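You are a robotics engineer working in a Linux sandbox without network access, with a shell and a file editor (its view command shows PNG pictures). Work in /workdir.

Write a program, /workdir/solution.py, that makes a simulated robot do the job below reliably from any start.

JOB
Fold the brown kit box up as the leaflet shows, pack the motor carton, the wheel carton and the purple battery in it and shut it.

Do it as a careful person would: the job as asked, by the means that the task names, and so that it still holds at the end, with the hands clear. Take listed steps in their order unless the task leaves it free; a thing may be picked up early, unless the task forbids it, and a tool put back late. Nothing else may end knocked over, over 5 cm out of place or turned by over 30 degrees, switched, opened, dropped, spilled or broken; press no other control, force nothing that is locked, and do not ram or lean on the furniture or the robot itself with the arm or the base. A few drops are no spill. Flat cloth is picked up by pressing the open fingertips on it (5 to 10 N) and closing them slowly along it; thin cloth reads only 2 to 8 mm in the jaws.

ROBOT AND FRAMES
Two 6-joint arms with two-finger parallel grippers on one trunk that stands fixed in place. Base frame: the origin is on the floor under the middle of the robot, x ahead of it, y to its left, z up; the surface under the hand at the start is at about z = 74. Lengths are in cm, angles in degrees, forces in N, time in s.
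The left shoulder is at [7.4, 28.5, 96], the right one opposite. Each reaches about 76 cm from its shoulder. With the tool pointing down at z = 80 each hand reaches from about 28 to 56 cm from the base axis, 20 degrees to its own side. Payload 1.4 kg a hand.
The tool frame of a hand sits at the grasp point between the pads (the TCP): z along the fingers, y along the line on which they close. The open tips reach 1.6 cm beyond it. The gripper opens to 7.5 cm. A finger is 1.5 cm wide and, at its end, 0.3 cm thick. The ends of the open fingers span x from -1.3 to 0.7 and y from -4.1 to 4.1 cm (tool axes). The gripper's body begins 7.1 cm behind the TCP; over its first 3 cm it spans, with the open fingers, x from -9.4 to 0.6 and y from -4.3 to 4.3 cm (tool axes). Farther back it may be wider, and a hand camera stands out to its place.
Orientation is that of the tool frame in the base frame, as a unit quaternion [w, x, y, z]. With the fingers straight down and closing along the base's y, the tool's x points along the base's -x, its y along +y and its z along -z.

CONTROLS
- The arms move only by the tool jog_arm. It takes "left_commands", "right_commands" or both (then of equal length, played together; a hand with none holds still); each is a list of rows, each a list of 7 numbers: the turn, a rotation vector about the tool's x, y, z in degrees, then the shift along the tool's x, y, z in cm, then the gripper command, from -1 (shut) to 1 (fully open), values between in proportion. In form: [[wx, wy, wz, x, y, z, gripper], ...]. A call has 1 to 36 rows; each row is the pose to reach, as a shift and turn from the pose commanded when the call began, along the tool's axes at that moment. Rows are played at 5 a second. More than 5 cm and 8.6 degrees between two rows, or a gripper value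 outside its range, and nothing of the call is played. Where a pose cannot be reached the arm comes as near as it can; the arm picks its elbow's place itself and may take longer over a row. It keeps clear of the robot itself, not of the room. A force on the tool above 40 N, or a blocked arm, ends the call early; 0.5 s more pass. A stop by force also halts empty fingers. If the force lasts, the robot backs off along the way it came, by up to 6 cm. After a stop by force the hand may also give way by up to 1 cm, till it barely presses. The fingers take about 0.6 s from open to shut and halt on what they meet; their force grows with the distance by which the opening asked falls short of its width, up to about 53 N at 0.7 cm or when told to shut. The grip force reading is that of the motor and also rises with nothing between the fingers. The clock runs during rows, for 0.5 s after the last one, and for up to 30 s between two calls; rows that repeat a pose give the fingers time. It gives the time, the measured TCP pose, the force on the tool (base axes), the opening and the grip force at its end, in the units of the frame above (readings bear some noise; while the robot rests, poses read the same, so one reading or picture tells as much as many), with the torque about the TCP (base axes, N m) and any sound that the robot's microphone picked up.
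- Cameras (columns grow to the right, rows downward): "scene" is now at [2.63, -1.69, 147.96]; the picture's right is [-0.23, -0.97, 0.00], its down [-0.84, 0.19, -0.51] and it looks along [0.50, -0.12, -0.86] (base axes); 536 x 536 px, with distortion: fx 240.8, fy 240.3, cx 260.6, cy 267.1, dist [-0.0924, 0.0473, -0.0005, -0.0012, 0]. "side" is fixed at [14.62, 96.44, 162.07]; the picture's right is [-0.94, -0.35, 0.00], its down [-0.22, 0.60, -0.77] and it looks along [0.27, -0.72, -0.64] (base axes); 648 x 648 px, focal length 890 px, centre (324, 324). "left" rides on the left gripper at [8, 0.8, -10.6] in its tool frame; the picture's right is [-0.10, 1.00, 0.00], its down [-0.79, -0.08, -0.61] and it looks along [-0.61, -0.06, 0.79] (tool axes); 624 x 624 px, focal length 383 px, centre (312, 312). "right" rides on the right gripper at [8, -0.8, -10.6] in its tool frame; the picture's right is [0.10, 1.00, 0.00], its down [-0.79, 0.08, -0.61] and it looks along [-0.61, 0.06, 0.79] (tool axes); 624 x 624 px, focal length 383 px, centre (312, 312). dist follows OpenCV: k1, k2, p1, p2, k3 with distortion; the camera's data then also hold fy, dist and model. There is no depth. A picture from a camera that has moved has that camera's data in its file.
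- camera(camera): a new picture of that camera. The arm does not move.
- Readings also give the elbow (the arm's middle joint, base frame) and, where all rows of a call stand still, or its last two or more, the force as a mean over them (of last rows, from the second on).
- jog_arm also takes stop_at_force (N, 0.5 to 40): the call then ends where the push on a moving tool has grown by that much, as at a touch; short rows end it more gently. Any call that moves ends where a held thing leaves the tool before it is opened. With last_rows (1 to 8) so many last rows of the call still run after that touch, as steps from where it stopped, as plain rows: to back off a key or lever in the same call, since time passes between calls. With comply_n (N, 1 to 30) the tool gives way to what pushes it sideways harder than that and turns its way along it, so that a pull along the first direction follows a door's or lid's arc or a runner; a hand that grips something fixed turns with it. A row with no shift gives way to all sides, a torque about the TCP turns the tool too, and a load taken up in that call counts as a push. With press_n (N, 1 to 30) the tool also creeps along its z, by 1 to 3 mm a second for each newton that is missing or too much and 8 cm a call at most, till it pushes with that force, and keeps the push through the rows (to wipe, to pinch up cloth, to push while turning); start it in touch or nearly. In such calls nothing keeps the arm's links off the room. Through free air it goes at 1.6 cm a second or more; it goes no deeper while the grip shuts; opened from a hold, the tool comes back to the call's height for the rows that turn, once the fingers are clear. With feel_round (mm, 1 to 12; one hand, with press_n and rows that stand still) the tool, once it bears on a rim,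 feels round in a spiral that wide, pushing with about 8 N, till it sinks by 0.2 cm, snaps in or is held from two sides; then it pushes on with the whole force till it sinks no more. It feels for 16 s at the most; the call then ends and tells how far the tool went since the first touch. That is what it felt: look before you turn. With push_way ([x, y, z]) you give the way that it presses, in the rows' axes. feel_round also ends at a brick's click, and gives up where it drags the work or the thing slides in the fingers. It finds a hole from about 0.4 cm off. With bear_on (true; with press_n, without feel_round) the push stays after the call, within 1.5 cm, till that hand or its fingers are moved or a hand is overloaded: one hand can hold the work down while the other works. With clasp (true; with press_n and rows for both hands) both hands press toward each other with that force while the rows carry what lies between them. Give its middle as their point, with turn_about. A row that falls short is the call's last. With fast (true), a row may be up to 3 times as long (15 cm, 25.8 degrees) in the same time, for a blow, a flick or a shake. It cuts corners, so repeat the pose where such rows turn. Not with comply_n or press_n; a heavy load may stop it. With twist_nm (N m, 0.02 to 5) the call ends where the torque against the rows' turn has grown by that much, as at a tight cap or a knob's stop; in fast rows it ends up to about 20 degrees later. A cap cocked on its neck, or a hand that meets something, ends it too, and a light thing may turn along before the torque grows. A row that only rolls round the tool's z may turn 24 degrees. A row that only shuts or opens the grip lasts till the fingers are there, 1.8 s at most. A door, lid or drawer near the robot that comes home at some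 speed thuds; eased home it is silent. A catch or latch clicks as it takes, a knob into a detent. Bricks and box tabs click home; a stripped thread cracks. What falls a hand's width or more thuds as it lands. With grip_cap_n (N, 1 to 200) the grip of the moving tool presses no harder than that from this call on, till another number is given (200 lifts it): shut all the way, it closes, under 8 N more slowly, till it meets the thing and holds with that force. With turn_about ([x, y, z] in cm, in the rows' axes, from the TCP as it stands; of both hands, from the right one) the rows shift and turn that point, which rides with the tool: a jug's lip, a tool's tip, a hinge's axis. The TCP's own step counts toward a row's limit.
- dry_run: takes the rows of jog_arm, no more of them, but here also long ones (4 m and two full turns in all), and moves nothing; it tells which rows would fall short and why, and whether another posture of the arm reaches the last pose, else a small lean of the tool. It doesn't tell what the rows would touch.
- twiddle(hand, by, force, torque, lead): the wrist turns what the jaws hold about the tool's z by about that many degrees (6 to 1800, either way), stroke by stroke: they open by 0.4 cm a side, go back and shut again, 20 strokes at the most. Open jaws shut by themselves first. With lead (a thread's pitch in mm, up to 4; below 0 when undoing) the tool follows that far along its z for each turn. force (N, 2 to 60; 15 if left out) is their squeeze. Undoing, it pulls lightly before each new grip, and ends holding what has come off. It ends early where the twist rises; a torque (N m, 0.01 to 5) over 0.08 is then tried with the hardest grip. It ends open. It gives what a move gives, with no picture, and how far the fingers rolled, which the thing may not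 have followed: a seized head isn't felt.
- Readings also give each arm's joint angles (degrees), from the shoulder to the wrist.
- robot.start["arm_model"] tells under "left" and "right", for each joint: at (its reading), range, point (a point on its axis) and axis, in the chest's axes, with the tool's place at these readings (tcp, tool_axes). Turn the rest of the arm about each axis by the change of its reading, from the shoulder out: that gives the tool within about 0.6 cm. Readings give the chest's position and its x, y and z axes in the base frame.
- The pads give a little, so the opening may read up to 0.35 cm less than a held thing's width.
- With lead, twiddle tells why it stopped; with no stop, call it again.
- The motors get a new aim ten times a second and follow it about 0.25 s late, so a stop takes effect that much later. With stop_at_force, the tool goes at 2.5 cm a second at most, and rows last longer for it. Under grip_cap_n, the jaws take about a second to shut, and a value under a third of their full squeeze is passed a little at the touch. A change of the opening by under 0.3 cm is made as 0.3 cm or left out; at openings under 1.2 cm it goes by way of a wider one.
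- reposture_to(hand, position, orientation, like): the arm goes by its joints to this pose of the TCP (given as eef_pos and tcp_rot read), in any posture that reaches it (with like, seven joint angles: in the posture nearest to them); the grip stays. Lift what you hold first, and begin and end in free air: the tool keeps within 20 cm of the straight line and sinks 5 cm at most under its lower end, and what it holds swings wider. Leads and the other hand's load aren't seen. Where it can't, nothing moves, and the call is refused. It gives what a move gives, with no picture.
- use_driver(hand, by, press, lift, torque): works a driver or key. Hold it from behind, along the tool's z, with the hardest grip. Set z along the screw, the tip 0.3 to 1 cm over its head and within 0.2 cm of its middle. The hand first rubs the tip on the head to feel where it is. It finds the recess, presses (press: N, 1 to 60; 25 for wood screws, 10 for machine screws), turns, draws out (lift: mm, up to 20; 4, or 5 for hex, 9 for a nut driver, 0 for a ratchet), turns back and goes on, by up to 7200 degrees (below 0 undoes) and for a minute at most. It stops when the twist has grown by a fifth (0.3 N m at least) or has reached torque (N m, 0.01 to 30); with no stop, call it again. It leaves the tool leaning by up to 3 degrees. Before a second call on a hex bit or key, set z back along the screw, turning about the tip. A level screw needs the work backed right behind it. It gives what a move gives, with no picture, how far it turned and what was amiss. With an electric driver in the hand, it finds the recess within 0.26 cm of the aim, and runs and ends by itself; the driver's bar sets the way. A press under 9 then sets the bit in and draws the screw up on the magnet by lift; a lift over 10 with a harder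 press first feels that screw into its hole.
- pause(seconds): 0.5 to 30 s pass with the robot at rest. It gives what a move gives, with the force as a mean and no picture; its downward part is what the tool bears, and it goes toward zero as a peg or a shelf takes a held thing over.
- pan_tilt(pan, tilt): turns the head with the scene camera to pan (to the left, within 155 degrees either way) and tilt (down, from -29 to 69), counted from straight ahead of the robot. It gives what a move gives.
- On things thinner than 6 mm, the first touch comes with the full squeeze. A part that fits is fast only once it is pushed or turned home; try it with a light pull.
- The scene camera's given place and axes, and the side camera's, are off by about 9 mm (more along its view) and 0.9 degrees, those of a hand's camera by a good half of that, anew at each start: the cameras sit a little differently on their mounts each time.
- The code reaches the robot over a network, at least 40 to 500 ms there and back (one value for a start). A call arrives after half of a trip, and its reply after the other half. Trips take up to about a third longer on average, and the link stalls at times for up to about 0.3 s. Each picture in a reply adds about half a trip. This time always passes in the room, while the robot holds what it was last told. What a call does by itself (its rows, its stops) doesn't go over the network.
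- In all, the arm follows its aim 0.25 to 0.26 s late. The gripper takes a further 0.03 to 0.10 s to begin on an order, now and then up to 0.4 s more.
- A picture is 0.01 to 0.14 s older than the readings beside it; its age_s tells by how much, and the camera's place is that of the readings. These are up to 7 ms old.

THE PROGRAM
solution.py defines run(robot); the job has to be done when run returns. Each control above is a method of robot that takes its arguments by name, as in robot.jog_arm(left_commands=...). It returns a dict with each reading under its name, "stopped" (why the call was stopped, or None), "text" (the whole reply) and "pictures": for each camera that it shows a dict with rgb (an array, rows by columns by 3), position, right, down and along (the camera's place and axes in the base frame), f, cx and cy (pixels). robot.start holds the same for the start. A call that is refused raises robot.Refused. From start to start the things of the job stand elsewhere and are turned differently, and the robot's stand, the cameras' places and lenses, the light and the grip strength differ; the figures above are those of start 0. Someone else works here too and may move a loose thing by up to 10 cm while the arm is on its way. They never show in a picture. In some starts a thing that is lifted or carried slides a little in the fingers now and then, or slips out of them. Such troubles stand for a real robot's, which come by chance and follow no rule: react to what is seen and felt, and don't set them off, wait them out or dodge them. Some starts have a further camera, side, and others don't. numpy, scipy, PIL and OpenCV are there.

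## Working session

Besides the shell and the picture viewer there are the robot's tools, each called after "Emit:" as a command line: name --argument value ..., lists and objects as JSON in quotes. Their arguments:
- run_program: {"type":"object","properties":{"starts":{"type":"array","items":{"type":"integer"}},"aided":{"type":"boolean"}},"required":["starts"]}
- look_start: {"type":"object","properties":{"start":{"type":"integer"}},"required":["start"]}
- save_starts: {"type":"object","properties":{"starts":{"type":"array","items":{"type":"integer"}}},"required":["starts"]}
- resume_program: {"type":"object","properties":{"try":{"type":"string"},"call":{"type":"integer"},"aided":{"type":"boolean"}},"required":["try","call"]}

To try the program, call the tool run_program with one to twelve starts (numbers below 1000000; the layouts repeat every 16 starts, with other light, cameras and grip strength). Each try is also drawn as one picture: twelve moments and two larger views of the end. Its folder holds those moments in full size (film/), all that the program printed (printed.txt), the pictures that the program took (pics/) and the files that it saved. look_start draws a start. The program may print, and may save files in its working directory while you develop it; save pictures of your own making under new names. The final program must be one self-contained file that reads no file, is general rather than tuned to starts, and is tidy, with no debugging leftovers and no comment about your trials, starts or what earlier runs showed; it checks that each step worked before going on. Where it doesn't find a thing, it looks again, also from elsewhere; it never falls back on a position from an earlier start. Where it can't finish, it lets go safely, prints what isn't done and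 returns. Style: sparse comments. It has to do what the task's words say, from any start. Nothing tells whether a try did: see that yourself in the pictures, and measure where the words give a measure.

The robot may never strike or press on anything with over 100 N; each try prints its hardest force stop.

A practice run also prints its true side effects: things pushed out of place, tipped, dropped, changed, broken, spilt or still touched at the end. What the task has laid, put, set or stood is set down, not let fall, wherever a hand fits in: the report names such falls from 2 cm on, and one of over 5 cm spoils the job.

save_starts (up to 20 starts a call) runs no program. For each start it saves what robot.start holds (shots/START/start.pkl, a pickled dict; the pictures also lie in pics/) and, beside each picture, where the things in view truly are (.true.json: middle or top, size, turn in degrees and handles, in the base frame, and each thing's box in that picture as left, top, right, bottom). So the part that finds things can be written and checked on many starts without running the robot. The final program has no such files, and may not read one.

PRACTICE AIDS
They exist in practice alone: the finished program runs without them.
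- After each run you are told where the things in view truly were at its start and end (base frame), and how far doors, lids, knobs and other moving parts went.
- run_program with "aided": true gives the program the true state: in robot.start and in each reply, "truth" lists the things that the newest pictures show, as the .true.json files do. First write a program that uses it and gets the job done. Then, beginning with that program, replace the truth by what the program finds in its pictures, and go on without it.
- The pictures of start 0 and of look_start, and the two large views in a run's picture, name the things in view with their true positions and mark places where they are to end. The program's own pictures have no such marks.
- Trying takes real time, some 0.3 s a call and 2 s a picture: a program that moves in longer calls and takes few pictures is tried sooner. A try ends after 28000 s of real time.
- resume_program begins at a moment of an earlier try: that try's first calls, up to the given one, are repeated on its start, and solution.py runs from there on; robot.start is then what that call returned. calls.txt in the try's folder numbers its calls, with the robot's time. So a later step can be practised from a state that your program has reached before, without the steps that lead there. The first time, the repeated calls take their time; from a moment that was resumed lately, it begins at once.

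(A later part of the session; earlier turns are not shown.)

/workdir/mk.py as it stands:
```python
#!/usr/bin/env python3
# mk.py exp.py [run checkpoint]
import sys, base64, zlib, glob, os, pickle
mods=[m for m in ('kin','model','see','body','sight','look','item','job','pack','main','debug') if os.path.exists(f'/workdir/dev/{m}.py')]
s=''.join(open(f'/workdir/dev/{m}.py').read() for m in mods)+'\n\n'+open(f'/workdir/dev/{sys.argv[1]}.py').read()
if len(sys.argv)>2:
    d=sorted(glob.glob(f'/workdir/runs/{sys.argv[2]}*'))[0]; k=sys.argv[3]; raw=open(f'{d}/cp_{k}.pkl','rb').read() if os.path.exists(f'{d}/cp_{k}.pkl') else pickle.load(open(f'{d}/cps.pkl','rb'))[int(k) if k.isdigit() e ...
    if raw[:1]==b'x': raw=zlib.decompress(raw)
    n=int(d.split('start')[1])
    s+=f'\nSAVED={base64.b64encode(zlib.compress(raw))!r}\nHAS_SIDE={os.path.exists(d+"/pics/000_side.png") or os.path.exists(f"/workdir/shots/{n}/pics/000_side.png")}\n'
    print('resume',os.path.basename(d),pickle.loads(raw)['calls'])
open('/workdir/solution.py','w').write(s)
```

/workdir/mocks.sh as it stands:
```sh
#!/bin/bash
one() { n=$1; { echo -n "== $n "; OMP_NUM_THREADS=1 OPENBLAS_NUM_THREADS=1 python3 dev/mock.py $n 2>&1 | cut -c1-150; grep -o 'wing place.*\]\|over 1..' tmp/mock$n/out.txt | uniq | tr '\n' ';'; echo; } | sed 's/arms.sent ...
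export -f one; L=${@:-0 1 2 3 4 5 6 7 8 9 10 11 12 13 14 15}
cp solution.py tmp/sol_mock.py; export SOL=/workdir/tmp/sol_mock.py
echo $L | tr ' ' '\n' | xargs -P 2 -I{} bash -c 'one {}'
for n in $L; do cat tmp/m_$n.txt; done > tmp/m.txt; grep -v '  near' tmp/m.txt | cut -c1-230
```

```bash
cd /workdir && sed -n 331,620p dev/job.py
```

```text
def seat_tabs(body, box, height):
    """Squeezes the doubled wall and strokes it downward with a light grip, till both tabs have clicked."""
    arm = body.arm['right']
    for _ in range(5):
        body.go(right=astride(box, height), rows=4, hold=3)
        state(body, box, 'shut', 'right')  #DEV
        if arm.gap > 1.3:
            height = 0.5
            sink_fingers(body, box, (3.3, 14), (3.8, 18))
            continue
        arm.aim.gap = arm.gap
        body.go(right=astride(box, 0.5, arm.gap).but(F=-14 * Z), hold=5)
        state(body, box, 'seat', 'right')  #DEV
        if body.clicks >= 2 or arm.gap < 0.5:
            break
        height = 3.0
        body.go(right=[astride(box, 0.5, 1.6), astride(box, height, 1.6)], rows=2)
    height = box.local(arm.place())[2]
    body.go(right=[astride(box, height, arm.aim.gap), astride(box, height, OPEN), astride(box, 11, OPEN)], rows=3)
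    box.angles.update(LOCKED)


def lock_front(body, box):
    body.swing(right=astride(box, 9, 4))
    body.go(right=astride(box, 3.2, 3), step=1.2)
    seat_tabs(body, box, 3.2)


def box_grip(box):
    return box.aim((1, -8.3, 1.2), tool(V(0.36, 0, -1), -X), 0, -3 * Z, V(-0.2, 0, 1.6))


def slide(body, box, *goal):
    """Moves the box that the right hand holds over the table; the goal may include a tilt."""
    path = [box_grip(b) for b in box.way_to(goal)]
    box.move(*goal)
    body.go(right=path, hold=2)


@contextlib.contextmanager
def holding(body, box, goal=None):
    """The right hand shuts on the doubled front wall and moves the box to the goal. Whatever happens then, it sets the box down again."""
    grip = box_grip(box)
    body.swing(right=grip.eased(7 * Z).but(gap=4))
    body.go(right=grip.eased().but(gap=4), step=1.2)
    body.go(right=grip, hold=4, grip_cap_n=200)
    state(body, box, 'taken', 'right')  #DEV
    if not 0.55 < body.arm['right'].gap < 1.35 or np.linalg.norm(body.arm['right'].place() - grip.p) > 2.5:
        raise Trouble('the front wall was missed')
    try:
        if goal is not None:
            slide(body, box, *goal)
        yield
    except Trouble:
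        body.recover(['left'])
        body.arm['right'].aim = body.arm['right'].aim.but(gap=0)
        raise
    finally:
        if box.tilt:
            slide(body, box, *box.place)
        let_go(body, 'right', 4)


def move_box(body, box, goal):
    with holding(body, box, goal):
        pass


def lid_place(body, box):
    return body.table.spot(box, 39, 10, 13.5, (-12, -14), (14, 34))


def fold_back_ears(body, box):
    with holding(body, box, lid_place(body, box)):
        flatten(body, box, 'back wall')
        for side in HANDS:
            if box.angles[side + ' back ear'] < 84:
                swing_ear(body, box, side + ' back ear')


def flap_grip(box, angles, slant=38):
    """The left hand shut on the lid's flap, from its free edge."""
    box = box.folded(angles)
    c = Crease(box, 'lid flap', 0, 3.95)
    way = c.way(box.angles['lid flap'])
    return box.aim(c.o + 1.3 * way, tool(X * sin(slant) - way * cos(slant), -X), 0, (0, 0, 0), V(-0.2, 0, 1.6))


def slope(box):
    return box.angles['back wall'] + box.angles['lid']


def take_flap(body, box):
    """Tips the box forward as far as it takes to get the lid off the table, and shuts the left hand on the flap."""
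    if slope(box) + box.angles['lid flap'] < 28:
        slide(body, box, *box.place, 33 - slope(box) - box.angles['lid flap'])
    first = flap_grip(box, {'back wall': box.angles['back wall'] - box.tilt / 12})
    body.swing(left=first.shifted(-5 * first.R[:, 2] + 6 * Z).but(gap=OPEN))
    body.go(left=[first.shifted(-5 * first.R[:, 2]).but(gap=OPEN), first.but(gap=OPEN)], step=1.2)
    body.go(left=first, rows=5, hold=3)
    state(body, box, 'pinched', *HANDS)  #DEV
    if not pinching(body, 'left'):
        raise Trouble('the flap was missed')


def lead_flap(body, box, path, **options):
    """Both hands go through rows of tilt, back wall, lid and flap angles and a pull."""
    boxes = [box.moved(*box.place, row[0]) for row in path]
    pulls = [flap_grip(b, dict(zip(('back wall', 'lid', 'lid flap'), row[1:4]))).but(F=b.R @ V(0, -1, 3) * row[4]) for b, row in zip(boxes, path)]
    body.go(left=pulls, right=[box_grip(b) for b in boxes], **options)
    box.move(*box.place, path[-1][0])


def raise_back(body, box):
    with holding(body, box, lid_place(body, box)):
        take_flap(body, box)
        rows = (0.6, 16, 9, 0, 0), (0.25, 30, 18, 0, 0), (0, 42, 26, 0, 0), (0, 58, 30, -5, 0.5), (0, 78, 34, -14, 1)
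        lead_flap(body, box, [(box.tilt * share, *row) for share, *row in rows], hold=2)
        state(body, box, 'up', *HANDS)  #DEV
        lead_flap(body, box, [(0, 56, 28, 0, 0), (0, 38, 10, 0, 0)])
        let_go(body, 'left', 5)
    box.angles.update({'back wall': 36, 'lid': 4, 'lid flap': 0})


def fold_flap(body, box, top=124):
    with holding(body, box, lid_place(body, box)):
        take_flap(body, box)
        lead_flap(body, box, [(0, 33, 5, a, 0) for a in np.linspace(box.angles['lid flap'], top, 11)], hold=2)
        set_crease(body, 15)
        state(body, box, 'flap', *HANDS)  #DEV
        lead_flap(body, box, [(0, 33, 5, a, 0) for a in np.linspace(top, 76, 4)])
        let_go(body, 'left', 4)
    box.angles.update({'back wall': 35, 'lid': 4, 'lid flap': 73})


def wing_grip(box, side, angle, slant, least=0, gap=0.0, clear=0.0):
    """The left hand's outer pad on a wing of the lid, from the wing's upper end. The jaws are rolled by the least angle or more."""
    c, up = Crease(box, side + ' lid wing', 26, 3.95), frames(box.angles)['lid'][0] @ Y
    way = c.way(max(angle, least))
    R = tool(-up * cos(slant) - way * sin(slant), -way)
    pad = V(0.6, -np.sign(R[:, 1] @ c.way(angle + 90)) * gap / 2, 1.6)
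    return box.aim(c.o + 2.2 * c.way(angle) - clear * c.way(angle + 90), R, gap, (0, 0, 0), pad)


def wing_roll(arm, box, side, top=112):
    """The merit of the best roll of a wing that is in reach, the way of the open jaws to it, and the grips along the roll."""
    now, best, room = box.angles[side + ' lid wing'], (0, [], []), 3 + 3 * box.tries[f'fold wing {side}']
    for skip, slant in itertools.product((0, 15, 30, 45), (14, 4, 28, 40, -6)):
        first = now + skip
        around = wing_grip(box, side, now, slant, first, 6, 3 * cos(skip))
        approach = [around.shifted(-4.5 * around.R[:, 2]), around]
        if top - skip / 4 > best[0] + 2 and all(arm.free(aim, room) for aim in approach):
            angles = np.linspace(first, top, 10)
            grips = list(itertools.takewhile(lambda grip: arm.free(grip, 5), (wing_grip(box, side, a, slant) for a in angles)))
            if grips and angles[len(grips) - 1] - skip / 4 > best[0]:
                approach += [wing_grip(box, side, a, slant, first, 3) for a in np.linspace(now, first, 3)]
                best = angles[len(grips) - 1] - skip / 4, approach, grips
    return best


def wing_place(body, box, side):
    """The place and tilt of the box at which the left wrist can roll that wing; None if it stands about as well."""
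    table = body.table
    merit = lambda b: wing_roll(body.arm['left'], b, side)[0] - abs(b.place - box.place) @ (0.5, 0.2, 0.25) - b.tilt / 4
    places = [box.moved(*p, max(steep - slope(box), 0)) for *p, steep in itertools.product((*range(35, 44, 3), box.place[0]), (6, 10), (0, 9, 18), (38, 50))]
    places = [b for b in places if table.gap(b.place, (-10, -10), (10, 10)) > 0 and b.place[0] > table.edge + 9 and b.outline()[:, 0].min() > STAND[0] + 1.5]
    if not places:
        raise Trouble('there is no room to turn the box')
    best = max(places, key=merit)
    print('wing place', side, V(*best.place, best.tilt, merit(best), merit(box)).round())  #DEV
    return V(*best.place, best.tilt) if merit(best) > merit(box) + 3 else None


def fold_wing(body, box, side):
    """Shuts the left hand on a wing and rolls the wrist."""
    with holding(body, box, wing_place(body, box, side)):
        _, approach, grips = wing_roll(body.arm['left'], box, side)
        if not grips:
            raise Trouble(f'the {side} wing is out of reach')
        body.swing(left=approach[0])
        body.go(left=approach[1:], step=1.2)
        body.go(left=grips[0], hold=3, grip_cap_n=50)
        body.go(left=grips[0], grip_cap_n=200)
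        state(body, box, f'pinched {len(grips)}', 'left')  #DEV
        if not pinching(body, 'left'):
            raise Trouble(f'the {side} wing was missed')
        body.go(left=grips, right=box_grip(box).but(F=-10 * Z), hold=2)
        set_crease(body, 10)
        state(body, box, 'wing', *HANDS)  #DEV
        body.go(left=grips[::-1][:6])
        let_go(body, 'left', 4)
    box.angles[side + ' lid wing'] = 56


def press_wing(body, box, side):
    """One fingertip pins the lid to the table, and the shutting jaws draw the other over the wing and press it flat."""
    inward = X * SIDE[side]

    def aim(gap, down=0.0, share=0.0, pin=3.6):
        lean = np.interp(gap, (1.8, 3.0, 5, OPEN), (14, 28, 29, 11))
        R = tool(-inward * sin(lean) - Z * cos(lean), Y)
        lid, place = frames({n: box.angles[n] * share for n in ('back wall', 'lid')})['lid']
        force = down * (np.interp(gap, (2, 3.5, 5, 6.5), (0, 0.15, 0.15, 0)) * inward - Z)
        return box.aim(lid @ (V(0, 22.5, CARD) - pin * inward) + place, R, gap, force, V(0, np.sign(R[:, 1] @ inward) * gap / 2, 1.6))
    wide = max(2.9 + 3.95 * cos(box.angles[side + ' lid wing']), 3.6)
    with holding(body, box, lid_place(body, box)):
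        body.swing(left=aim(OPEN, 0, 1, wide).shifted(8 * Z))
        hover = [aim(OPEN, 0, share, pin).shifted(0.7 * Z) for share, pin in ((1, wide), (0.5, wide), (0, wide), (0, 3.3))]
        body.go(left=hover, step=1.2, hold=2)
        body.go(left=[aim(OPEN), aim(OPEN, 14)], hold=1)
        state(body, box, 'pinned', 'left')  #DEV
        over = [aim(gap, 22) for gap in np.arange(7, 1.7, -0.4)]
        body.go(left=over + over[-1:] * 5 + [aim(1.8, 12)])
        state(body, box, 'pressed', 'left')  #DEV
        body.go(left=[aim(gap, 10) for gap in (3, 4, 5, 6, OPEN)] + [aim(OPEN), aim(OPEN).shifted(9 * Z)])
    box.angles.update({side + ' lid wing': 96, 'back wall': 1, 'lid': 1})


def on_lid(box, back, lid, radius, force=0.0, ahead=0.0):
    """The left hand's shut fingertips on the outside of the lid."""
    c = Crease(box.folded({'back wall': back}), 'lid', 0, radius)
    lean = np.interp(box.tilt + back + lid, (50, 70, 100, 180), (58, 61, 50, 25)) + box.tilt
    R = rot(X, -lean) @ tool(V(0.5, 0, -1), -X)
    return box.aim(c.at(lid) - 0.3 * c.way(lid + 90), R, 0, force * c.way(lid + 90) - ahead * Y, V(-0.2, 0, 1.6))


def round_lid(box, aim):
    """The left hand drawn back from the lid, and from there raised upright above it."""
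    back = aim.eased(rot(Z, box.place[2]) @ V(0, 7, 2))
    return back, back.shifted(10 * Z).but(R=tool(V(0.2, -0.4, -1), -X))


def shoehorn(box, lean):
    """The right hand astride the front wall: the outer finger is a stop for the box, the back of the inner one leads the flap in."""
    R, gap = rot(X, lean) @ tool(V(0.3, 0, -1), -X), 1.22 + lean / 40
    return box.aim((1, -8.9, 4.2), R, gap, Y, V(-0.2, -np.sign(R[1, 1]) * gap / 2, 1.6))


def shut_lid(body, box):
    """Pushes the lid over from behind, by short moves so as to notice a jam. The shoehorn is steepened once the flap has met it."""
    back, lid = box.angles['back wall'], box.angles['lid']
    height = lambda: box.local(body.arm['left'].place())[2]
    horn = shoehorn(box, 35)
    body.swing(right=horn.eased(box.R @ V(0, -3, 6)))
    body.go(right=[horn.eased(box.R @ V(0, -1, 0.5)), horn.eased()], step=1)
    behind = on_lid(box, back - 10, lid, 14)
    body.swing(left=round_lid(box, behind)[1])
    body.go(left=[round_lid(box, behind)[0], behind])
    if lid < 11 and box.tries['shut lid'] < 2:
        up = (back + 8, lid + 6, 13.5, 1), (62, 24, 12, 1.5), (78, 26, 9, 2.5), (90, 28, 6.5, 3.5)
    else:
        # A soft crease would fold first and set the wings on the ears, so the back wall is pushed up at its top.
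        up = (back + 6, lid + 6, 13.5, 1), (50, 18, 12, 1), (55, 14, 6, 2), (60, 10, 1.5, 3.5), (74, 10, 0.8, 4), (90, 10, 0.8, 5.5), (90, 20, 3.5, 3), (90, 28, 7, 2.5)
    body.go(left=[on_lid(box, *row) for row in up], right=horn, step=1.2, hold=2)
    state(body, box, 'up', *HANDS)  #DEV
    body.go(left=[on_lid(box, 90, angle, 6.5, 4, 1.5) for angle in (35, 44, 52, 58)], step=0.7, hold=2)
    state(body, box, 'down', *HANDS)  #DEV
    clear = bool(height() < 10.1)
    for lean, angle, force, ahead in ((35, 65, 4, 1.5), (27, 72, 7, 1.5), (19, 77, 10, 1.5), (19, 78, 11, -2), (16, 79, 13, -4.5)) * clear:
        horn = shoehorn(box, lean)
        body.go(left=on_lid(box, 90, angle, 6.5, force, ahead), right=horn, rows=3, hold=2)
        state(body, box, f'lean {lean} {force}', *HANDS)  #DEV
        if height() < 6.5:
            return press_lid(body, box, horn)
    body.go(left=[on_lid(box, *row) for row in ((90, 60, 6.5), (90, 28, 6.5), (70, 20, 9), (45, 10, 13))])
    body.go(left=list(round_lid(box, body.arm['left'].aim)), right=horn.eased(-8 * horn.R[:, 2]))
    box.angles.update({'back wall': 50, 'lid': 38} if clear else {'back wall': 29, 'lid': 16})
    raise Trouble('the lid jammed')


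def press_lid(body, box, horn):
    """Draws the shoehorn out from under the lightly held lid, and only then presses the lid home."""
    for angle, force, pull in (80, 6, 3.5), (78, 3, 6), (74, 2, 9):
        body.go(left=on_lid(box, 90, angle, 6.5, force), right=horn.eased(-pull * horn.R[:, 2]), rows=6, hold=2)
        state(body, box, 'drawn', *HANDS)  #DEV
        if box.local(body.arm['right'].place())[2] > 6:
            break
    body.go(left=on_lid(box, 90, 90, 6.5, 12), hold=3)
    state(body, box, 'pressed', *HANDS)  #DEV
    leave(body, 10)
    box.angles.update({'back wall': 88, 'lid': 93, 'lid flap': 86})
```

```bash
cd /workdir && sed -n 28,110p dev/kin.py; cat dev/model.py
```

```text
def unit(v):
    v = np.asarray(v, float)
    return v / np.linalg.norm(v)


def rot(axis, deg):
    return cv2.Rodrigues(unit(axis) * math.radians(deg))[0]


def rotvec(R):
    return np.degrees(Rot.from_matrix(R).as_rotvec())


TOOL0 = np.array([[0, 0, 1.0], [0, 1, 0], [-1, 0, 0]])


def fk(h, q, links=False):
    s = SIDE[h]
    R1 = rot(Z, -s * q[0])
    sh = V(6, 30 * s, 96) + R1 @ V(2, 0, 0)
    el = sh + R1 @ rot(Y, q[1]) @ V(0, 0, 26.4)
    R3 = R1 @ rot(Y, q[1] + q[2] - 90)
    j4 = el + R3 @ V(24.5, 0, 6)
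    R4 = R3 @ rot(Y, q[3])
    w = j4 + R4 @ V(7.4, 0, 0)
    R = R4 @ rot(Z, s * (q[4] - 90)) @ rot(X, -s * q[5]) @ TOOL0
    p = w + R @ V(4.4, 0, 16.63)
    return (p, R, (sh, el, j4, w, R4)) if links else (p, R)


def ik(h, p, R):
    s = SIDE[h]
    w = p - R @ V(4.4, 0, 16.63) - V(6, 30 * s, 96)
    yaw = math.degrees(math.atan2(w[1], w[0]))
    Rl = rot(Z, -yaw) @ R
    z = Rl[:, 2]
    side = math.degrees(math.asin(np.clip(z[1], -1, 1)))
    pitch = math.atan2(-z[2], z[0])
    r = math.hypot(w[0], w[1]) - 2 - 7.4 * math.cos(pitch)
    u = w[2] + 7.4 * math.sin(pitch)
    a, b, d = 26.4, math.hypot(24.5, 6), math.hypot(r, u)
    if d > a + b - 0.05 or d < 5:
        return None
    q2 = 90 - math.degrees(math.atan2(u, r) + math.acos((a * a + d * d - b * b) / (2 * a * d)))
    q3 = 180 - math.degrees(math.acos((a * a + b * b - d * d) / (2 * a * b))) + math.degrees(math.atan2(6, 24.5))
    pitch = math.degrees(pitch)
    M = (rot(Y, pitch) @ rot(Z, side)).T @ Rl @ TOOL0.T
    roll = math.degrees(math.atan2(M[2, 1], M[1, 1]))
    return V(-s * yaw, q2, q3, pitch + 90 - q2 - q3, 90 + s * side, -s * roll)


def margin(h, p, R):
    q = ik(h, p, R)
    return -99.0 if q is None else float(min((q - LIMITS[:, 0]).min(), (LIMITS[:, 1] - q).min()))


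def jacobian(h, q):
    p, R = fk(h, q)
    J = np.zeros((6, 6))
    for j in range(6):
        p2, R2 = fk(h, q + 0.01 * np.eye(6)[j])
        J[:3, j] = (p2 - p) / 0.01
        J[3:, j] = rotvec(R2 @ R.T) / 0.01
    return J


def turned(vector):
    return cv2.Rodrigues(np.radians(np.asarray(vector, float)))[0]


def tool(z, x):
    """The tool's axes with the fingers along z and the camera's side towards x."""
    z = unit(z)
    x = unit(np.asarray(x, float) - z * (z @ x))
    return np.column_stack([x, np.cross(z, x), z])

# The kit box in its own frame: u across, v towards the lid, w up, from the middle of the floor's underside.
CARD = 0.3


def _panels():
    both = lambda half: half + [(-u, v) for u, v in half[::-1]]
    P = {
        'floor': (None, None, both([(9.15, -8.65), (9.15, 8.62)])),
        'front wall': ('floor', (0, -8.65, 0, -1), both([(9.22, -13.45), (9.22, -8.65)])),
        'wall top': ('front wall', (0, -13.45, 0, -1), both([(8.85, -14.15), (8.85, -13.45)])),
        'inner wall': ('wall top', (0, -14.15, 0, -1), both([(3.2, -18.6), (3.4, -19.0), (6.6, -19.0), (6.8, -18.6), (8.6, -18.6), (8.8, -14.15)])),
        'back wall': ('floor', (0, 8.62, 0, 1), both([(9.15, 8.62), (9.15, 13.5)])),
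        'lid': ('back wall', (0, 13.5, 0, 1), both([(8.7, 13.5), (8.7, 29.75)])),
        'lid flap': ('lid', (0, 29.75, 0, 1), both([(8.2, 29.75), (7.0, 33.7)])),
    }
    for name, s in (('left', -1), ('right', 1)):
        m = lambda pts: [(s * u, v) for u, v in pts][::s]
        P[name + ' side'] = ('floor', (s * 9.15, 0, s, 0), m([(9.15, -8.3), (13.95, -8.3), (13.95, 8.33), (9.15, 8.33)]))
        P[name + ' front ear'] = (name + ' side', (0, -8.3, 0, -1), m([(9.4, -14.2), (12.7, -14.2), (13.7, -12.3), (13.7, -8.3), (9.4, -8.3)]))
        P[name + ' back ear'] = (name + ' side', (0, 8.33, 0, 1), m([(9.4, 8.33), (13.7, 8.33), (13.7, 12.0), (12.7, 13.8), (9.4, 13.8)]))
        P[name + ' lid wing'] = ('lid', (s * 8.7, 0, s, 0), m([(8.7, 14.1), (9.8, 14.5), (11.4, 16.15), (12.65, 18.4), (12.65, 27.5), (8.7, 29.0)]))
    return {n: (p, h, np.array(q, float)) for n, (p, h, q) in P.items()}


PANELS = _panels()
NAMES = list(PANELS)
SLOTS = [np.array([(s * 3.15, -8.25), (s * 3.15, -7.72), (s * 6.85, -7.72), (s * 6.85, -8.25)][::s]) for s in (-1, 1)]


def frames(angles):
    """For each panel the turn and shift that take it from the flat blank to its place. Angles may be arrays."""
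    F = {'floor': (np.eye(3), np.zeros(3))}
    for n, (parent, hinge, _) in PANELS.items():
        if parent:
            R, t = F[parent]
            u, v, du, dv = hinge
            at, K = V(u, v, CARD / 2), np.array([[0, 0, -du], [0, 0, -dv], [du, dv, 0]])
            a = np.radians(angles.get(n, 0.0))[..., None, None]
            H = np.eye(3) + np.sin(a) * K + (1 - np.cos(a)) * (K @ K)
            F[n] = R @ H, t + (R @ (at - H @ at)[..., None])[..., 0]
    return F


def _sites(step=1.3):
    """Short pieces of the cut edges and creases: panel, middle, half length as a vector, and the child for a crease."""
    out = []
    for k, (n, (parent, hinge, poly)) in enumerate(PANELS.items()):
        for ring in [poly] + (SLOTS if n == 'floor' else []):
            for a, b in zip(ring, np.roll(ring, -1, 0)):
                length = np.linalg.norm(b - a)
                count = max(1, round(length / step))
                for i in range(count if length > 0.8 else 0):
                    mid = a + (b - a) * (i + 0.5) / count
                    on = [c for c, (p, h, _) in PANELS.items() if n in (c, p) and h and abs((mid - h[:2]) @ h[2:]) < 0.01]
                    if n not in on:
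                        out.append((k, *mid, CARD / 2, *((b - a) / count / 2), 0, NAMES.index(on[0]) if on else -1))
    out = np.array(out)
    return out[:, 0].astype(int), out[:, 1:4], out[:, 4:7], out[:, 7].astype(int)


SITE_PANEL, SITE_AT, SITE_HALF, SITE_CHILD = _sites()


def inside(poly, q):
    a, b = poly[:, None], np.roll(poly, -1, 0)[:, None]
    with np.errstate(divide='ignore', invalid='ignore'):
        cross = ((a[..., 1] > q[:, 1]) != (b[..., 1] > q[:, 1])) & (
            q[:, 0] < a[..., 0] + (q[:, 1] - a[..., 1]) * (b[..., 0] - a[..., 0]) / (b[..., 1] - a[..., 1]))
    return cross.sum(0) % 2 == 1


def hidden(F, eye, P, slack=0.5):
    """Which of the points P some panel hides from the eye."""
    out, far = False, np.linalg.norm(P - eye, axis=-1)
    for n, (R, t) in F.items():
        e, q = np.broadcast_arrays((eye - t)[..., None, :] @ R, (P - t[..., None, :]) @ R)
        with np.errstate(divide='ignore', invalid='ignore'):
            s = (CARD / 2 - e[..., 2]) / (q[..., 2] - e[..., 2])
        cut = (s > 0) & ((1 - s) * far > slack) & (abs(q[..., 2] - CARD / 2) > 0.2)
        if cut.any():
            cut[cut] = inside(PANELS[n][2], e[cut][:, :2] + (q[cut] - e[cut])[:, :2] * s[cut][:, None])
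        out = out | cut
    return out
```

```bash
cd /workdir && ./mk.py e54 && ./mocks.sh 10 0
```

```text
== 10 mock ok 807
over 150;over 154;wing place left [39.  6.  0. 10. 97.  0.];wing place right [ 39.   6.  18.   0. 108.   0.];
== 0 mock ok 834
over 150;over 154;wing place left [40.  6.  0. 10. 97.  0.];wing place right [ 40.   6.  18.   0. 108.   0.];
```

Emit:
run_program --starts '[42,48,51,53,57,61,62,63,68,70,71,82]' --aided true

```text
start 42: the program ran to its end; ended at 1149 s after 442 calls; force stops 0; side effects: none; picture: runs/145_start42/film.png
truly, at the start (base frame, cm): brown kit box middle [38.6, 7.5, 74.1], turned -8.0 degrees; motor carton middle [35.8, -18.6, 75.9], turned -16.0 degrees; brown kit box inside top [38.7, 7.7, 74.3], turned -8.0 degrees; wheel carton middle [33.5, -25.8, 75.6], turned -16.0 degrees; purple battery middle [31.2, -32.9, 75.2], turned -21.0 degrees; blue parts tray middle [33.5, -25.8, 74.6], turned -18.0 degrees; brown kit box left side middle [27.2, 9.1, 74.1], turned to 0.0 degrees (shut 90.0, open 0.0); brown kit box left front ear middle [25.7, -2.1, 74.1], turned to -0.0 degrees (shut 90.0, open 0.0); brown kit box front wall middle [37.1, -3.5, 74.1], turned to -0.0 degrees (shut 90.0, open 0.0); brown kit box wall top middle [36.8, -6.2, 74.1], turned to -0.0 degrees (shut 90.0, open 0.0); brown kit box left back ear middle [28.7, 20.0, 74.1], turned to 0.0 degrees (shut 90.0, open 0.0); brown kit box inner wall middle [36.4, -8.8, 74.1], turned to 0.0 degrees (shut 90.0, open 0.0); brown kit box back wall middle [40.1, 18.5, 74.1], turned to -0.0 degrees (shut 90.0, open 0.0); brown kit box right side middle [50.1, 6.0, 74.1], turned to 0.0 degrees (shut 90.0, open 0.0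); brown kit box right front ear middle [48.6, -5.2, 74.1], turned to -0.0 degrees (shut 90.0, open 0.0); brown kit box left lid wing middle [31.1, 30.7, 74.1], turned to 0.0 degrees (shut 90.0, open 0.0)
truly, at the end (base frame, cm): brown kit box middle [39.3, 9.3, 74.1], turned 0.0 degrees; motor carton middle [42.9, 10.0, 75.8], turned 90.0 degrees; brown kit box inside top [39.3, 9.5, 74.3], turned 0.0 degrees; wheel carton middle [35.4, 12.2, 75.5], turned 0.0 degrees; purple battery middle [35.4, 6.2, 75.1], turned 0.0 degrees; brown kit box wall top middle [39.4, 0.9, 79.0], turned to 83.7 degrees (shut 90.0, open 0.0); brown kit box left front ear middle [33.1, 0.9, 76.6], turned to 89.6 degrees (shut 90.0, open 0.0); brown kit box lid flap middle [39.4, 1.8, 77.1], turned to 87.4 degrees (shut 90.0, open 0.0); brown kit box front wall middle [39.4, 0.6, 76.6], turned to 89.4 degrees (shut 90.0, open 0.0); brown kit box inner wall middle [39.4, 1.3, 76.7], turned to 95.4 degrees (shut 90.0, open 0.0); brown kit box left back ear middle [32.8, 17.6, 76.6], turned to 90.2 degrees (shut 90.0, open 0.0); brown kit box back wall middle [39.3, 18.1, 76.6], turned to 87.4 degrees (shut 90.0, open 0.0); brown kit box lid middle [39.3, 10.0, 79.0], turned to 92.2 degrees (shut 90.0, open 0.0); brown kit box left lid wing middle [30.7, 9.6, 77.1], turned to 92.9 degrees (shut 90.0, open 0.0); brown kit box left side middle [30.2, 9.3, 76.6], turned to 89.6 degrees (shut 90.0, open 0.0); brown kit box right front ear middle [45.6, 1.0, 76.6], turned to 89.6 degrees (shut 90.0, open 0.0)
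truly, parts that move: brown kit box left side turns from 90 (shut) to 0 (open) degrees: 0 at the start, 0 to 149.6 on the way, 89.6 at the end; brown kit box left front ear turns from 90 (shut) to 0 (open) degrees: -0 at the start, -34.4 to 165 on the way, 89.6 at the end; brown kit box front wall turns from 90 (shut) to 0 (open) degrees: -0 at the start, -0.1 to 90.6 on the way, 89.4 at the end; brown kit box wall top turns from 90 (shut) to 0 (open) degrees: -0 at the start, -0 to 98 on the way, 83.7 at the end; brown kit box left back ear turns from 90 (shut) to 0 (open) degrees: 0 at the start, -34.9 to 172 on the way, 90.2 at the end; brown kit box inner wall turns from 90 (shut) to 0 (open) degrees: 0 at the start, 0 to 110.4 on the way, 95.4 at the end; brown kit box back wall turns from 90 (shut) to 0 (open) degrees: -0 at the start, -0.1 to 90.6 on the way, 87.4 at the end; brown kit box right side turns from 90 (shut) to 0 (open) degrees: 0 at the start, 0 to 149.1 on the way, 89.6 at the end

start 48: the program ran to its end; ended at 1295 s after 472 calls; force stops 1, the hardest at 40 N; side effects: none; picture: runs/145_start48/film.png
truly, at the start (base frame, cm): brown kit box middle [47.5, 4.8, 74.1], turned 3.0 degrees; motor carton middle [43.5, -32.7, 75.9], turned 139.0 degrees; brown kit box inside top [47.5, 5.0, 74.3], turned 3.0 degrees; wheel carton middle [48.7, -27.3, 75.6], turned 139.0 degrees; purple battery middle [53.9, -21.9, 75.2], turned 134.0 degrees; blue parts tray middle [48.7, -27.3, 74.6], turned 137.0 degrees; brown kit box left side middle [35.9, 4.3, 74.1], turned to 0.0 degrees (shut 90.0, open 0.0); brown kit box inner wall middle [48.2, -11.7, 74.1], turned to 0.0 degrees (shut 90.0, open 0.0); brown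 kit box left back ear middle [35.5, 15.3, 74.1], turned to 0.0 degrees (shut 90.0, open 0.0); brown kit box left front ear middle [36.5, -6.9, 74.1], turned to -0.0 degrees (shut 90.0, open 0.0); brown kit box wall top middle [48.1, -9.0, 74.1], turned to -0.0 degrees (shut 90.0, open 0.0); brown kit box front wall middle [48.0, -6.2, 74.1], turned to -0.0 degrees (shut 90.0, open 0.0); brown kit box left lid wing middle [36.0, 26.3, 74.1], turned to 0.0 degrees (shut 90.0, open 0.0); brown kit box back wall middle [47.0, 15.9, 74.1], turned to -0.0 degrees (shut 90.0, open 0.0); brown kit box right front ear middle [59.5, -5.9, 74.1], turned to -0.0 degrees (shut 90.0, open 0.0); brown kit box lid middle [46.5, 26.4, 74.1], turned to 0.0 degrees (shut 90.0, open 0.0)
truly, at the end (base frame, cm): brown kit box middle [40.4, 8.8, 74.1], turned -2.0 degrees; motor carton middle [43.5, 9.5, 75.8], turned -92.0 degrees; brown kit box inside top [40.4, 9.0, 74.3], turned -2.0 degrees; wheel carton middle [36.6, 11.7, 75.5], turned -92.0 degrees; purple battery middle [36.2, 5.4, 75.1], turned -91.0 degrees; brown kit box wall top middle [40.1, 0.5, 79.0], turned to 84.7 degrees (shut 90.0, open 0.0); brown kit box left front ear middle [33.9, 0.7, 76.6], turned to 89.6 degrees (shut 90.0, open 0.0); brown kit box front wall middle [40.1, 0.1, 76.6], turned to 89.4 degrees (shut 90.0, open 0.0); brown kit box lid flap middle [40.2, 1.3, 77.0], turned to 87.0 degrees (shut 90.0, open 0.0); brown kit box inner wall middle [40.1, 0.9, 76.7], turned to 94.5 degrees (shut 90.0, open 0.0); brown kit box left back ear middle [34.2, 17.4, 76.6], turned to 89.7 degrees (shut 90.0, open 0.0); brown kit box back wall middle [40.7, 17.6, 76.6], turned to 87.4 degrees (shut 90.0, open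 0.0); brown kit box lid middle [40.4, 9.5, 78.9], turned to 92.6 degrees (shut 90.0, open 0.0); brown kit box left lid wing middle [31.9, 9.5, 77.1], turned to 95.4 degrees (shut 90.0, open 0.0); brown kit box left side middle [31.2, 9.1, 76.6], turned to 89.6 degrees (shut 90.0, open 0.0); brown kit box right front ear middle [46.4, 0.3, 76.6], turned to 89.6 degrees (shut 90.0, open 0.0)
truly, parts that move: brown kit box left side turns from 90 (shut) to 0 (open) degrees: 0 at the start, 0 to 148.2 on the way, 89.6 at the end; brown kit box inner wall turns from 90 (shut) to 0 (open) degrees: 0 at the start, 0 to 109.2 on the way, 94.5 at the end; brown kit box left back ear turns from 90 (shut) to 0 (open) degrees: 0 at the start, -28.5 to 169.7 on the way, 89.7 at the end; brown kit box left front ear turns from 90 (shut) to 0 (open) degrees: -0 at the start, -27.9 to 165.4 on the way, 89.6 at the end; brown kit box wall top turns from 90 (shut) to 0 (open) degrees: -0 at the start, -0 to 98.2 on the way, 84.7 at the end; brown kit box front wall turns from 90 (shut) to 0 (open) degrees: -0 at the start, -0.1 to 90.6 on the way, 89.4 at the end; brown kit box left lid wing turns from 90 (shut) to 0 (open) degrees: 0 at the start, 0 to 172 on the way, 95.4 at the end; brown kit box back wall turns from 90 (shut) to 0 (open) degrees: -0 at the start, -0.1 to 90.6 on the way, 87.4 at the end

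start 51: the program ran to its end; ended at 1122 s after 438 calls; force stops 0; side effects: none; picture: runs/145_start51/film.png
truly, at the start (base frame, cm): brown kit box middle [38.3, 10.3, 74.1], turned 4.0 degrees; motor carton middle [39.7, -20.1, 75.9], turned 8.0 degrees; brown kit box inside top [38.3, 10.5, 74.3], turned 4.0 degrees; wheel carton middle [40.4, -27.6, 75.6], turned 8.0 degrees; purple battery middle [41.2, -35.0, 75.2], turned 3.0 degrees; blue parts tray middle [40.4, -27.6, 74.6], turned 6.0 degrees; brown kit box left side middle [26.8, 9.6, 74.1], turned to 0.0 degrees (shut 90.0, open 0.0); brown kit box left front ear middle [27.5, -1.6, 74.1], turned to -0.0 degrees (shut 90.0, open 0.0); brown kit box front wall middle [39.0, -0.7, 74.1], turned to -0.0 degrees (shut 90.0, open 0.0); brown kit box inner wall middle [39.3, -6.1, 74.1], turned to 0.0 degrees (shut 90.0, open 0.0); brown kit box wall top middle [39.1, -3.5, 74.1], turned to -0.0 degrees (shut 90.0, open 0.0); brown kit box left back ear middle [26.1, 20.6, 74.1], turned to 0.0 degrees (shut 90.0, open 0.0); brown kit box back wall middle [37.6, 21.4, 74.1], turned to -0.0 degrees (shut 90.0, open 0.0); brown kit box right side middle [49.8, 11.1, 74.1], turned to 0.0 degrees (shut 90.0, open 0.0); brown kit box right front ear middle [50.5, -0.2, 74.1], turned to -0.0 degrees (shut 90.0, open 0.0); brown kit box left lid wing middle [26.4, 31.6, 74.1], turned to 0.0 degrees (shut 90.0, open 0.0)
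truly, at the end (base frame, cm): brown kit box middle [40.2, 10.7, 74.1], turned 1.0 degrees; motor carton middle [43.3, 11.7, 75.8], turned 1.0 degrees; brown kit box inside top [40.2, 10.9, 74.3], turned 1.0 degrees; wheel carton middle [35.9, 13.7, 75.5], turned 1.0 degrees; purple battery middle [36.3, 7.0, 75.1], turned -179.0 degrees; brown kit box wall top middle [40.3, 2.3, 79.0], turned to 83.7 degrees (shut 90.0, open 0.0); brown kit box left front ear middle [34.1, 2.2, 76.6], turned to 89.6 degrees (shut 90.0, open 0.0); brown kit box front wall middle [40.3, 2.0, 76.6], turned to 89.4 degrees (shut 90.0, open 0.0); brown kit box inner wall middle [40.3, 2.7, 76.7], turned to 95.4 degrees (shut 90.0, open 0.0); brown kit box lid flap middle [40.3, 3.2, 76.8], turned to 86.4 degrees (shut 90.0, open 0.0); brown kit box left back ear middle [33.5, 18.9, 76.6], turned to 89.7 degrees (shut 90.0, open 0.0); brown kit box back wall middle [40.0, 19.5, 76.6], turned to 87.5 degrees (shut 90.0, open 0.0); brown kit box lid middle [40.2, 11.4, 78.8], turned to 93.3 degrees (shut 90.0, open 0.0); brown kit box left lid wing middle [31.6, 10.9, 77.0], turned to 95.0 degrees (shut 90.0, open 0.0); brown kit box left side middle [31.0, 10.5, 76.6], turned to 89.6 degrees (shut 90.0, open 0.0); brown kit box right front ear middle [46.6, 2.5, 76.6], turned to 89.6 degrees (shut 90.0, open 0.0)
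truly, parts that move: brown kit box left side turns from 90 (shut) to 0 (open) degrees: 0 at the start, 0 to 147.6 on the way, 89.6 at the end; brown kit box left front ear turns from 90 (shut) to 0 (open) degrees: -0 at the start, -27.8 to 170.3 on the way, 89.6 at the end; brown kit box front wall turns from 90 (shut) to 0 (open) degrees: -0 at the start, -0.1 to 90.6 on the way, 89.4 at the end; brown kit box inner wall turns from 90 (shut) to 0 (open) degrees: 0 at the start, 0 to 109.4 on the way, 95.4 at the end; brown kit box wall top turns from 90 (shut) to 0 (open) degrees: -0 at the start, -0 to 98 on the way, 83.7 at the end; brown kit box left back ear turns from 90 (shut) to 0 (open) degrees: 0 at the start, -27.8 to 169.3 on the way, 89.7 at the end; brown kit box back wall turns from 90 (shut) to 0 (open) degrees: -0 at the start, -2.7 to 90.5 on the way, 87.5 at the end; brown kit box right side turns from 90 (shut) to 0 (open) degrees: 0 at the start, 0 to 149.3 on the way, 89.6 at the end

start 53: the program ran to its end; ended at 1397 s after 481 calls; force stops 0; side effects: none; picture: runs/145_start53/film.png
truly, at the start (base frame, cm): brown kit box middle [51.5, 9.0, 74.1], turned 26.0 degrees; motor carton middle [52.6, -17.8, 75.9], turned 80.0 degrees; brown kit box inside top [51.4, 9.2, 74.3], turned 26.0 degrees; wheel carton middle [59.9, -19.4, 75.6], turned 80.0 degrees; purple battery middle [67.3, -21.0, 75.2], turned 75.0 degrees; brown kit box left back ear middle [36.3, 13.9, 74.1], turned to 0.0 degrees (shut 90.0, open 0.0); brown kit box left side middle [41.0, 4.0, 74.1], turned to 0.0 degrees (shut 90.0, open 0.0); brown kit box left front ear middle [45.9, -6.1, 74.1], turned to -0.0 degrees (shut 90.0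, open 0.0); brown kit box left lid wing middle [32.4, 24.2, 74.1], turned to 0.0 degrees (shut 90.0, open 0.0); brown kit box back wall middle [46.7, 19.0, 74.1], turned to -0.0 degrees (shut 90.0, open 0.0); brown kit box lid middle [42.1, 28.5, 74.1], turned to 0.0 degrees (shut 90.0, open 0.0); blue parts tray middle [59.9, -19.4, 74.6], turned 78.0 degrees; brown kit box inner wall middle [58.6, -5.9, 74.1], turned to 0.0 degrees (shut 90.0, open 0.0); brown kit box wall top middle [57.5, -3.5, 74.1], turned to -0.0 degrees (shut 90.0, open 0.0); brown kit box front wall middle [56.3, -1.0, 74.1], turned to -0.0 degrees (shut 90.0, open 0.0); brown kit box lid flap middle [37.7, 37.6, 74.1], turned to 0.0 degrees (shut 90.0, open 0.0)
truly, at the end (base frame, cm): brown kit box middle [42.6, 9.0, 74.1], turned 2.0 degrees; motor carton middle [45.7, 9.9, 75.8], turned 92.0 degrees; brown kit box inside top [42.6, 9.2, 74.3], turned 2.0 degrees; wheel carton middle [38.9, 12.3, 75.5], turned -178.0 degrees; purple battery middle [39.0, 5.6, 75.1], turned 92.0 degrees; brown kit box wall top middle [42.9, 0.7, 79.0], turned to 81.9 degrees (shut 90.0, open 0.0); brown kit box left front ear middle [36.7, 0.4, 76.6], turned to 89.6 degrees (shut 90.0, open 0.0); brown kit box lid flap middle [42.9, 1.5, 77.2], turned to 87.7 degrees (shut 90.0, open 0.0); brown kit box front wall middle [42.9, 0.3, 76.6], turned to 89.5 degrees (shut 90.0, open 0.0); brown kit box inner wall middle [42.9, 1.0, 76.7], turned to 97.2 degrees (shut 90.0, open 0.0); brown kit box left back ear middle [35.8, 17.1, 76.6], turned to 90.0 degrees (shut 90.0, open 0.0); brown kit box back wall middle [42.3, 17.8, 76.6], turned to 87.4 degrees (shut 90.0, open 0.0); brown kit box lid middle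 [42.6, 9.7, 79.1], turned to 91.8 degrees (shut 90.0, open 0.0); brown kit box left lid wing middle [34.1, 9.1, 77.2], turned to 95.0 degrees (shut 90.0, open 0.0); brown kit box right front ear middle [49.1, 0.9, 76.6], turned to 89.6 degrees (shut 90.0, open 0.0); brown kit box left side middle [33.4, 8.7, 76.6], turned to 89.6 degrees (shut 90.0, open 0.0)
truly, parts that move: brown kit box left back ear turns from 90 (shut) to 0 (open) degrees: 0 at the start, -29.9 to 170.7 on the way, 90 at the end; brown kit box left side turns from 90 (shut) to 0 (open) degrees: 0 at the start, 0 to 148.5 on the way, 89.6 at the end; brown kit box left front ear turns from 90 (shut) to 0 (open) degrees: -0 at the start, -29.3 to 168.3 on the way, 89.6 at the end; brown kit box left lid wing turns from 90 (shut) to 0 (open) degrees: 0 at the start, 0 to 170.6 on the way, 95 at the end; brown kit box back wall turns from 90 (shut) to 0 (open) degrees: -0 at the start, -0.1 to 90.6 on the way, 87.4 at the end; brown kit box lid turns from 90 (shut) to 0 (open) degrees: 0 at the start, -3.1 to 93 on the way, 91.8 at the end; brown kit box inner wall turns from 90 (shut) to 0 (open) degrees: 0 at the start, 0 to 109.1 on the way, 97.2 at the end; brown kit box wall top turns from 90 (shut) to 0 (open) degrees: -0 at the start, -0 to 98.1 on the way, 81.9 at the end

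start 57: the program ran to its end; ended at 1248 s after 466 calls; force stops 0; side effects: none; picture: runs/145_start57/film.png
truly, at the start (base frame, cm): brown kit box middle [32.0, 17.7, 74.1], turned 15.0 degrees; motor carton middle [36.7, -10.0, 75.9], turned 21.0 degrees; brown kit box inside top [31.9, 17.9, 74.3], turned 15.0 degrees; wheel carton middle [39.2, -17.1, 75.6], turned 21.0 degrees; purple battery middle [41.8, -24.1, 75.2], turned 16.0 degrees; brown kit box right side middle [43.1, 20.7, 74.1], turned to 0.0 degrees (shut 90.0, open 0.0); brown kit box front wall middle [34.8, 7.0, 74.1], turned to -0.0 degrees (shut 90.0, open 0.0); brown kit box wall top middle [35.5, 4.4, 74.1], turned to -0.0 degrees (shut 90.0, open 0.0); brown kit box right front ear middle [46.0, 9.8, 74.1], turned to -0.0 degrees (shut 90.0, open 0.0); brown kit box back wall middle [29.1, 28.4, 74.1], turned to -0.0 degrees (shut 90.0, open 0.0); blue parts tray middle [39.2, -17.1, 74.6], turned 19.0 degrees; brown kit box left side middle [20.8, 14.7, 74.1], turned to 0.0 degrees (shut 90.0, open 0.0); brown kit box inner wall middle [36.2, 1.8, 74.1], turned to 0.0 degrees (shut 90.0, open 0.0); brown kit box right back ear middle [40.3, 31.3, 74.1], turned to 0.0 degrees (shut 90.0, open 0.0); brown kit box left front ear middle [23.7, 3.9, 74.1], turned to -0.0 degrees (shut 90.0, open 0.0); brown kit box left back ear middle [18.0, 25.4, 74.1], turned to 0.0 degrees (shut 90.0, open 0.0)
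truly, at the end (base frame, cm): brown kit box middle [38.5, 9.4, 74.1], turned -1.0 degrees; motor carton middle [41.9, 9.8, 75.8], turned -2.0 degrees; brown kit box inside top [38.5, 9.6, 74.3], turned -1.0 degrees; wheel carton middle [34.6, 12.6, 75.5], turned -1.0 degrees; purple battery middle [34.1, 6.0, 75.1], turned 180.0 degrees; brown kit box wall top middle [38.4, 1.0, 79.0], turned to 81.8 degrees (shut 90.0, open 0.0); brown kit box left front ear middle [32.2, 1.1, 76.6], turned to 89.6 degrees (shut 90.0, open 0.0); brown kit box lid flap middle [38.4, 1.9, 77.2], turned to 87.7 degrees (shut 90.0, open 0.0); brown kit box front wall middle [38.4, 0.7, 76.6], turned to 89.5 degrees (shut 90.0, open 0.0); brown kit box inner wall middle [38.4, 1.4, 76.7], turned to 97.3 degrees (shut 90.0, open 0.0); brown kit box left back ear middle [32.1, 17.8, 76.6], turned to 89.6 degrees (shut 90.0, open 0.0); brown kit box back wall middle [38.6, 18.2, 76.6], turned to 87.3 degrees (shut 90.0, open 0.0); brown kit box left lid wing middle [30.0, 9.9, 77.2], turned to 94.7 degrees (shut 90.0, open 0.0); brown kit box lid middle [38.5, 10.1, 79.1], turned to 91.8 degrees (shut 90.0, open 0.0); brown kit box left side middle [29.3, 9.5, 76.6], turned to 89.6 degrees (shut 90.0, open 0.0); brown kit box right front ear middle [44.6, 1.0, 76.6], turned to 89.6 degrees (shut 90.0, open 0.0)
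truly, parts that move: brown kit box right side turns from 90 (shut) to 0 (open) degrees: 0 at the start, 0 to 148.1 on the way, 89.6 at the end; brown kit box front wall turns from 90 (shut) to 0 (open) degrees: -0 at the start, -0.1 to 90.6 on the way, 89.5 at the end; brown kit box wall top turns from 90 (shut) to 0 (open) degrees: -0 at the start, -0 to 97.8 on the way, 81.8 at the end; brown kit box right front ear turns from 90 (shut) to 0 (open) degrees: -0 at the start, -27.8 to 172 on the way, 89.6 at the end; brown kit box back wall turns from 90 (shut) to 0 (open) degrees: -0 at the start, -2 to 90.6 on the way, 87.3 at the end; brown kit box left side turns from 90 (shut) to 0 (open) degrees: 0 at the start, 0 to 149.3 on the way, 89.6 at the end; brown kit box inner wall turns from 90 (shut) to 0 (open) degrees: 0 at the start, 0 to 109.2 on the way, 97.3 at the end; brown kit box right back ear turns from 90 (shut) to 0 (open) degrees: 0 at the start, -29 to 172 on the way, 89.5 at the end

start 61: the program ran to its end; ended at 1160 s after 447 calls; force stops 0; side effects: none; picture: runs/145_start61/film.png
truly, at the start (base frame, cm): brown kit box middle [31.2, 11.1, 74.1], turned 12.0 degrees; motor carton middle [24.3, -20.2, 75.9], turned 25.0 degrees; brown kit box inside top [31.2, 11.3, 74.3], turned 12.0 degrees; wheel carton middle [27.2, -27.1, 75.6], turned 25.0 degrees; purple battery middle [30.2, -34.0, 75.2], turned 20.0 degrees; brown kit box front wall middle [33.5, 0.3, 74.1], turned to -0.0 degrees (shut 90.0, open 0.0); blue parts tray middle [27.2, -27.1, 74.6], turned 23.0 degrees; brown kit box wall top middle [34.1, -2.4, 74.1], turned to -0.0 degrees (shut 90.0, open 0.0); brown kit box right side middle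 [42.6, 13.5, 74.1], turned to 0.0 degrees (shut 90.0, open 0.0); brown kit box left side middle [19.9, 8.8, 74.1], turned to 0.0 degrees (shut 90.0, open 0.0); brown kit box inner wall middle [34.6, -5.0, 74.1], turned to 0.0 degrees (shut 90.0, open 0.0); brown kit box right front ear middle [44.9, 2.5, 74.1], turned to -0.0 degrees (shut 90.0, open 0.0); brown kit box left front ear middle [22.3, -2.2, 74.1], turned to -0.0 degrees (shut 90.0, open 0.0); brown kit box back wall middle [29.0, 22.0, 74.1], turned to -0.0 degrees (shut 90.0, open 0.0); brown kit box right back ear middle [40.3, 24.3, 74.1], turned to 0.0 degrees (shut 90.0, open 0.0); brown kit box left back ear middle [17.7, 19.5, 74.1], turned to 0.0 degrees (shut 90.0, open 0.0)
truly, at the end (base frame, cm): brown kit box middle [39.7, 8.4, 74.1], turned -2.0 degrees; motor carton middle [43.5, 9.7, 75.8], turned -12.0 degrees; brown kit box inside top [39.7, 8.5, 74.3], turned -2.0 degrees; wheel carton middle [36.0, 11.0, 75.5], turned 178.0 degrees; purple battery middle [35.8, 5.1, 75.1], turned 178.0 degrees; brown kit box wall top middle [39.4, 0.0, 79.0], turned to 83.1 degrees (shut 90.0, open 0.0); brown kit box left front ear middle [33.1, 0.3, 76.6], turned to 89.6 degrees (shut 90.0, open 0.0); brown kit box front wall middle [39.4, -0.3, 76.6], turned to 89.4 degrees (shut 90.0, open 0.0); brown kit box lid flap middle [39.4, 0.9, 76.8], turned to 86.6 degrees (shut 90.0, open 0.0); brown kit box inner wall middle [39.4, 0.4, 76.7], turned to 95.9 degrees (shut 90.0, open 0.0); brown kit box left back ear middle [33.6, 17.0, 76.6], turned to 89.5 degrees (shut 90.0, open 0.0); brown kit box back wall middle [40.1, 17.1, 76.6], turned to 87.4 degrees (shut 90.0, open 0.0); brown kit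 box lid middle [39.7, 9.1, 78.9], turned to 93.0 degrees (shut 90.0, open 0.0); brown kit box left lid wing middle [31.2, 9.1, 77.0], turned to 95.4 degrees (shut 90.0, open 0.0); brown kit box right front ear middle [45.6, -0.2, 76.6], turned to 89.6 degrees (shut 90.0, open 0.0); brown kit box left side middle [30.5, 8.7, 76.6], turned to 89.6 degrees (shut 90.0, open 0.0)
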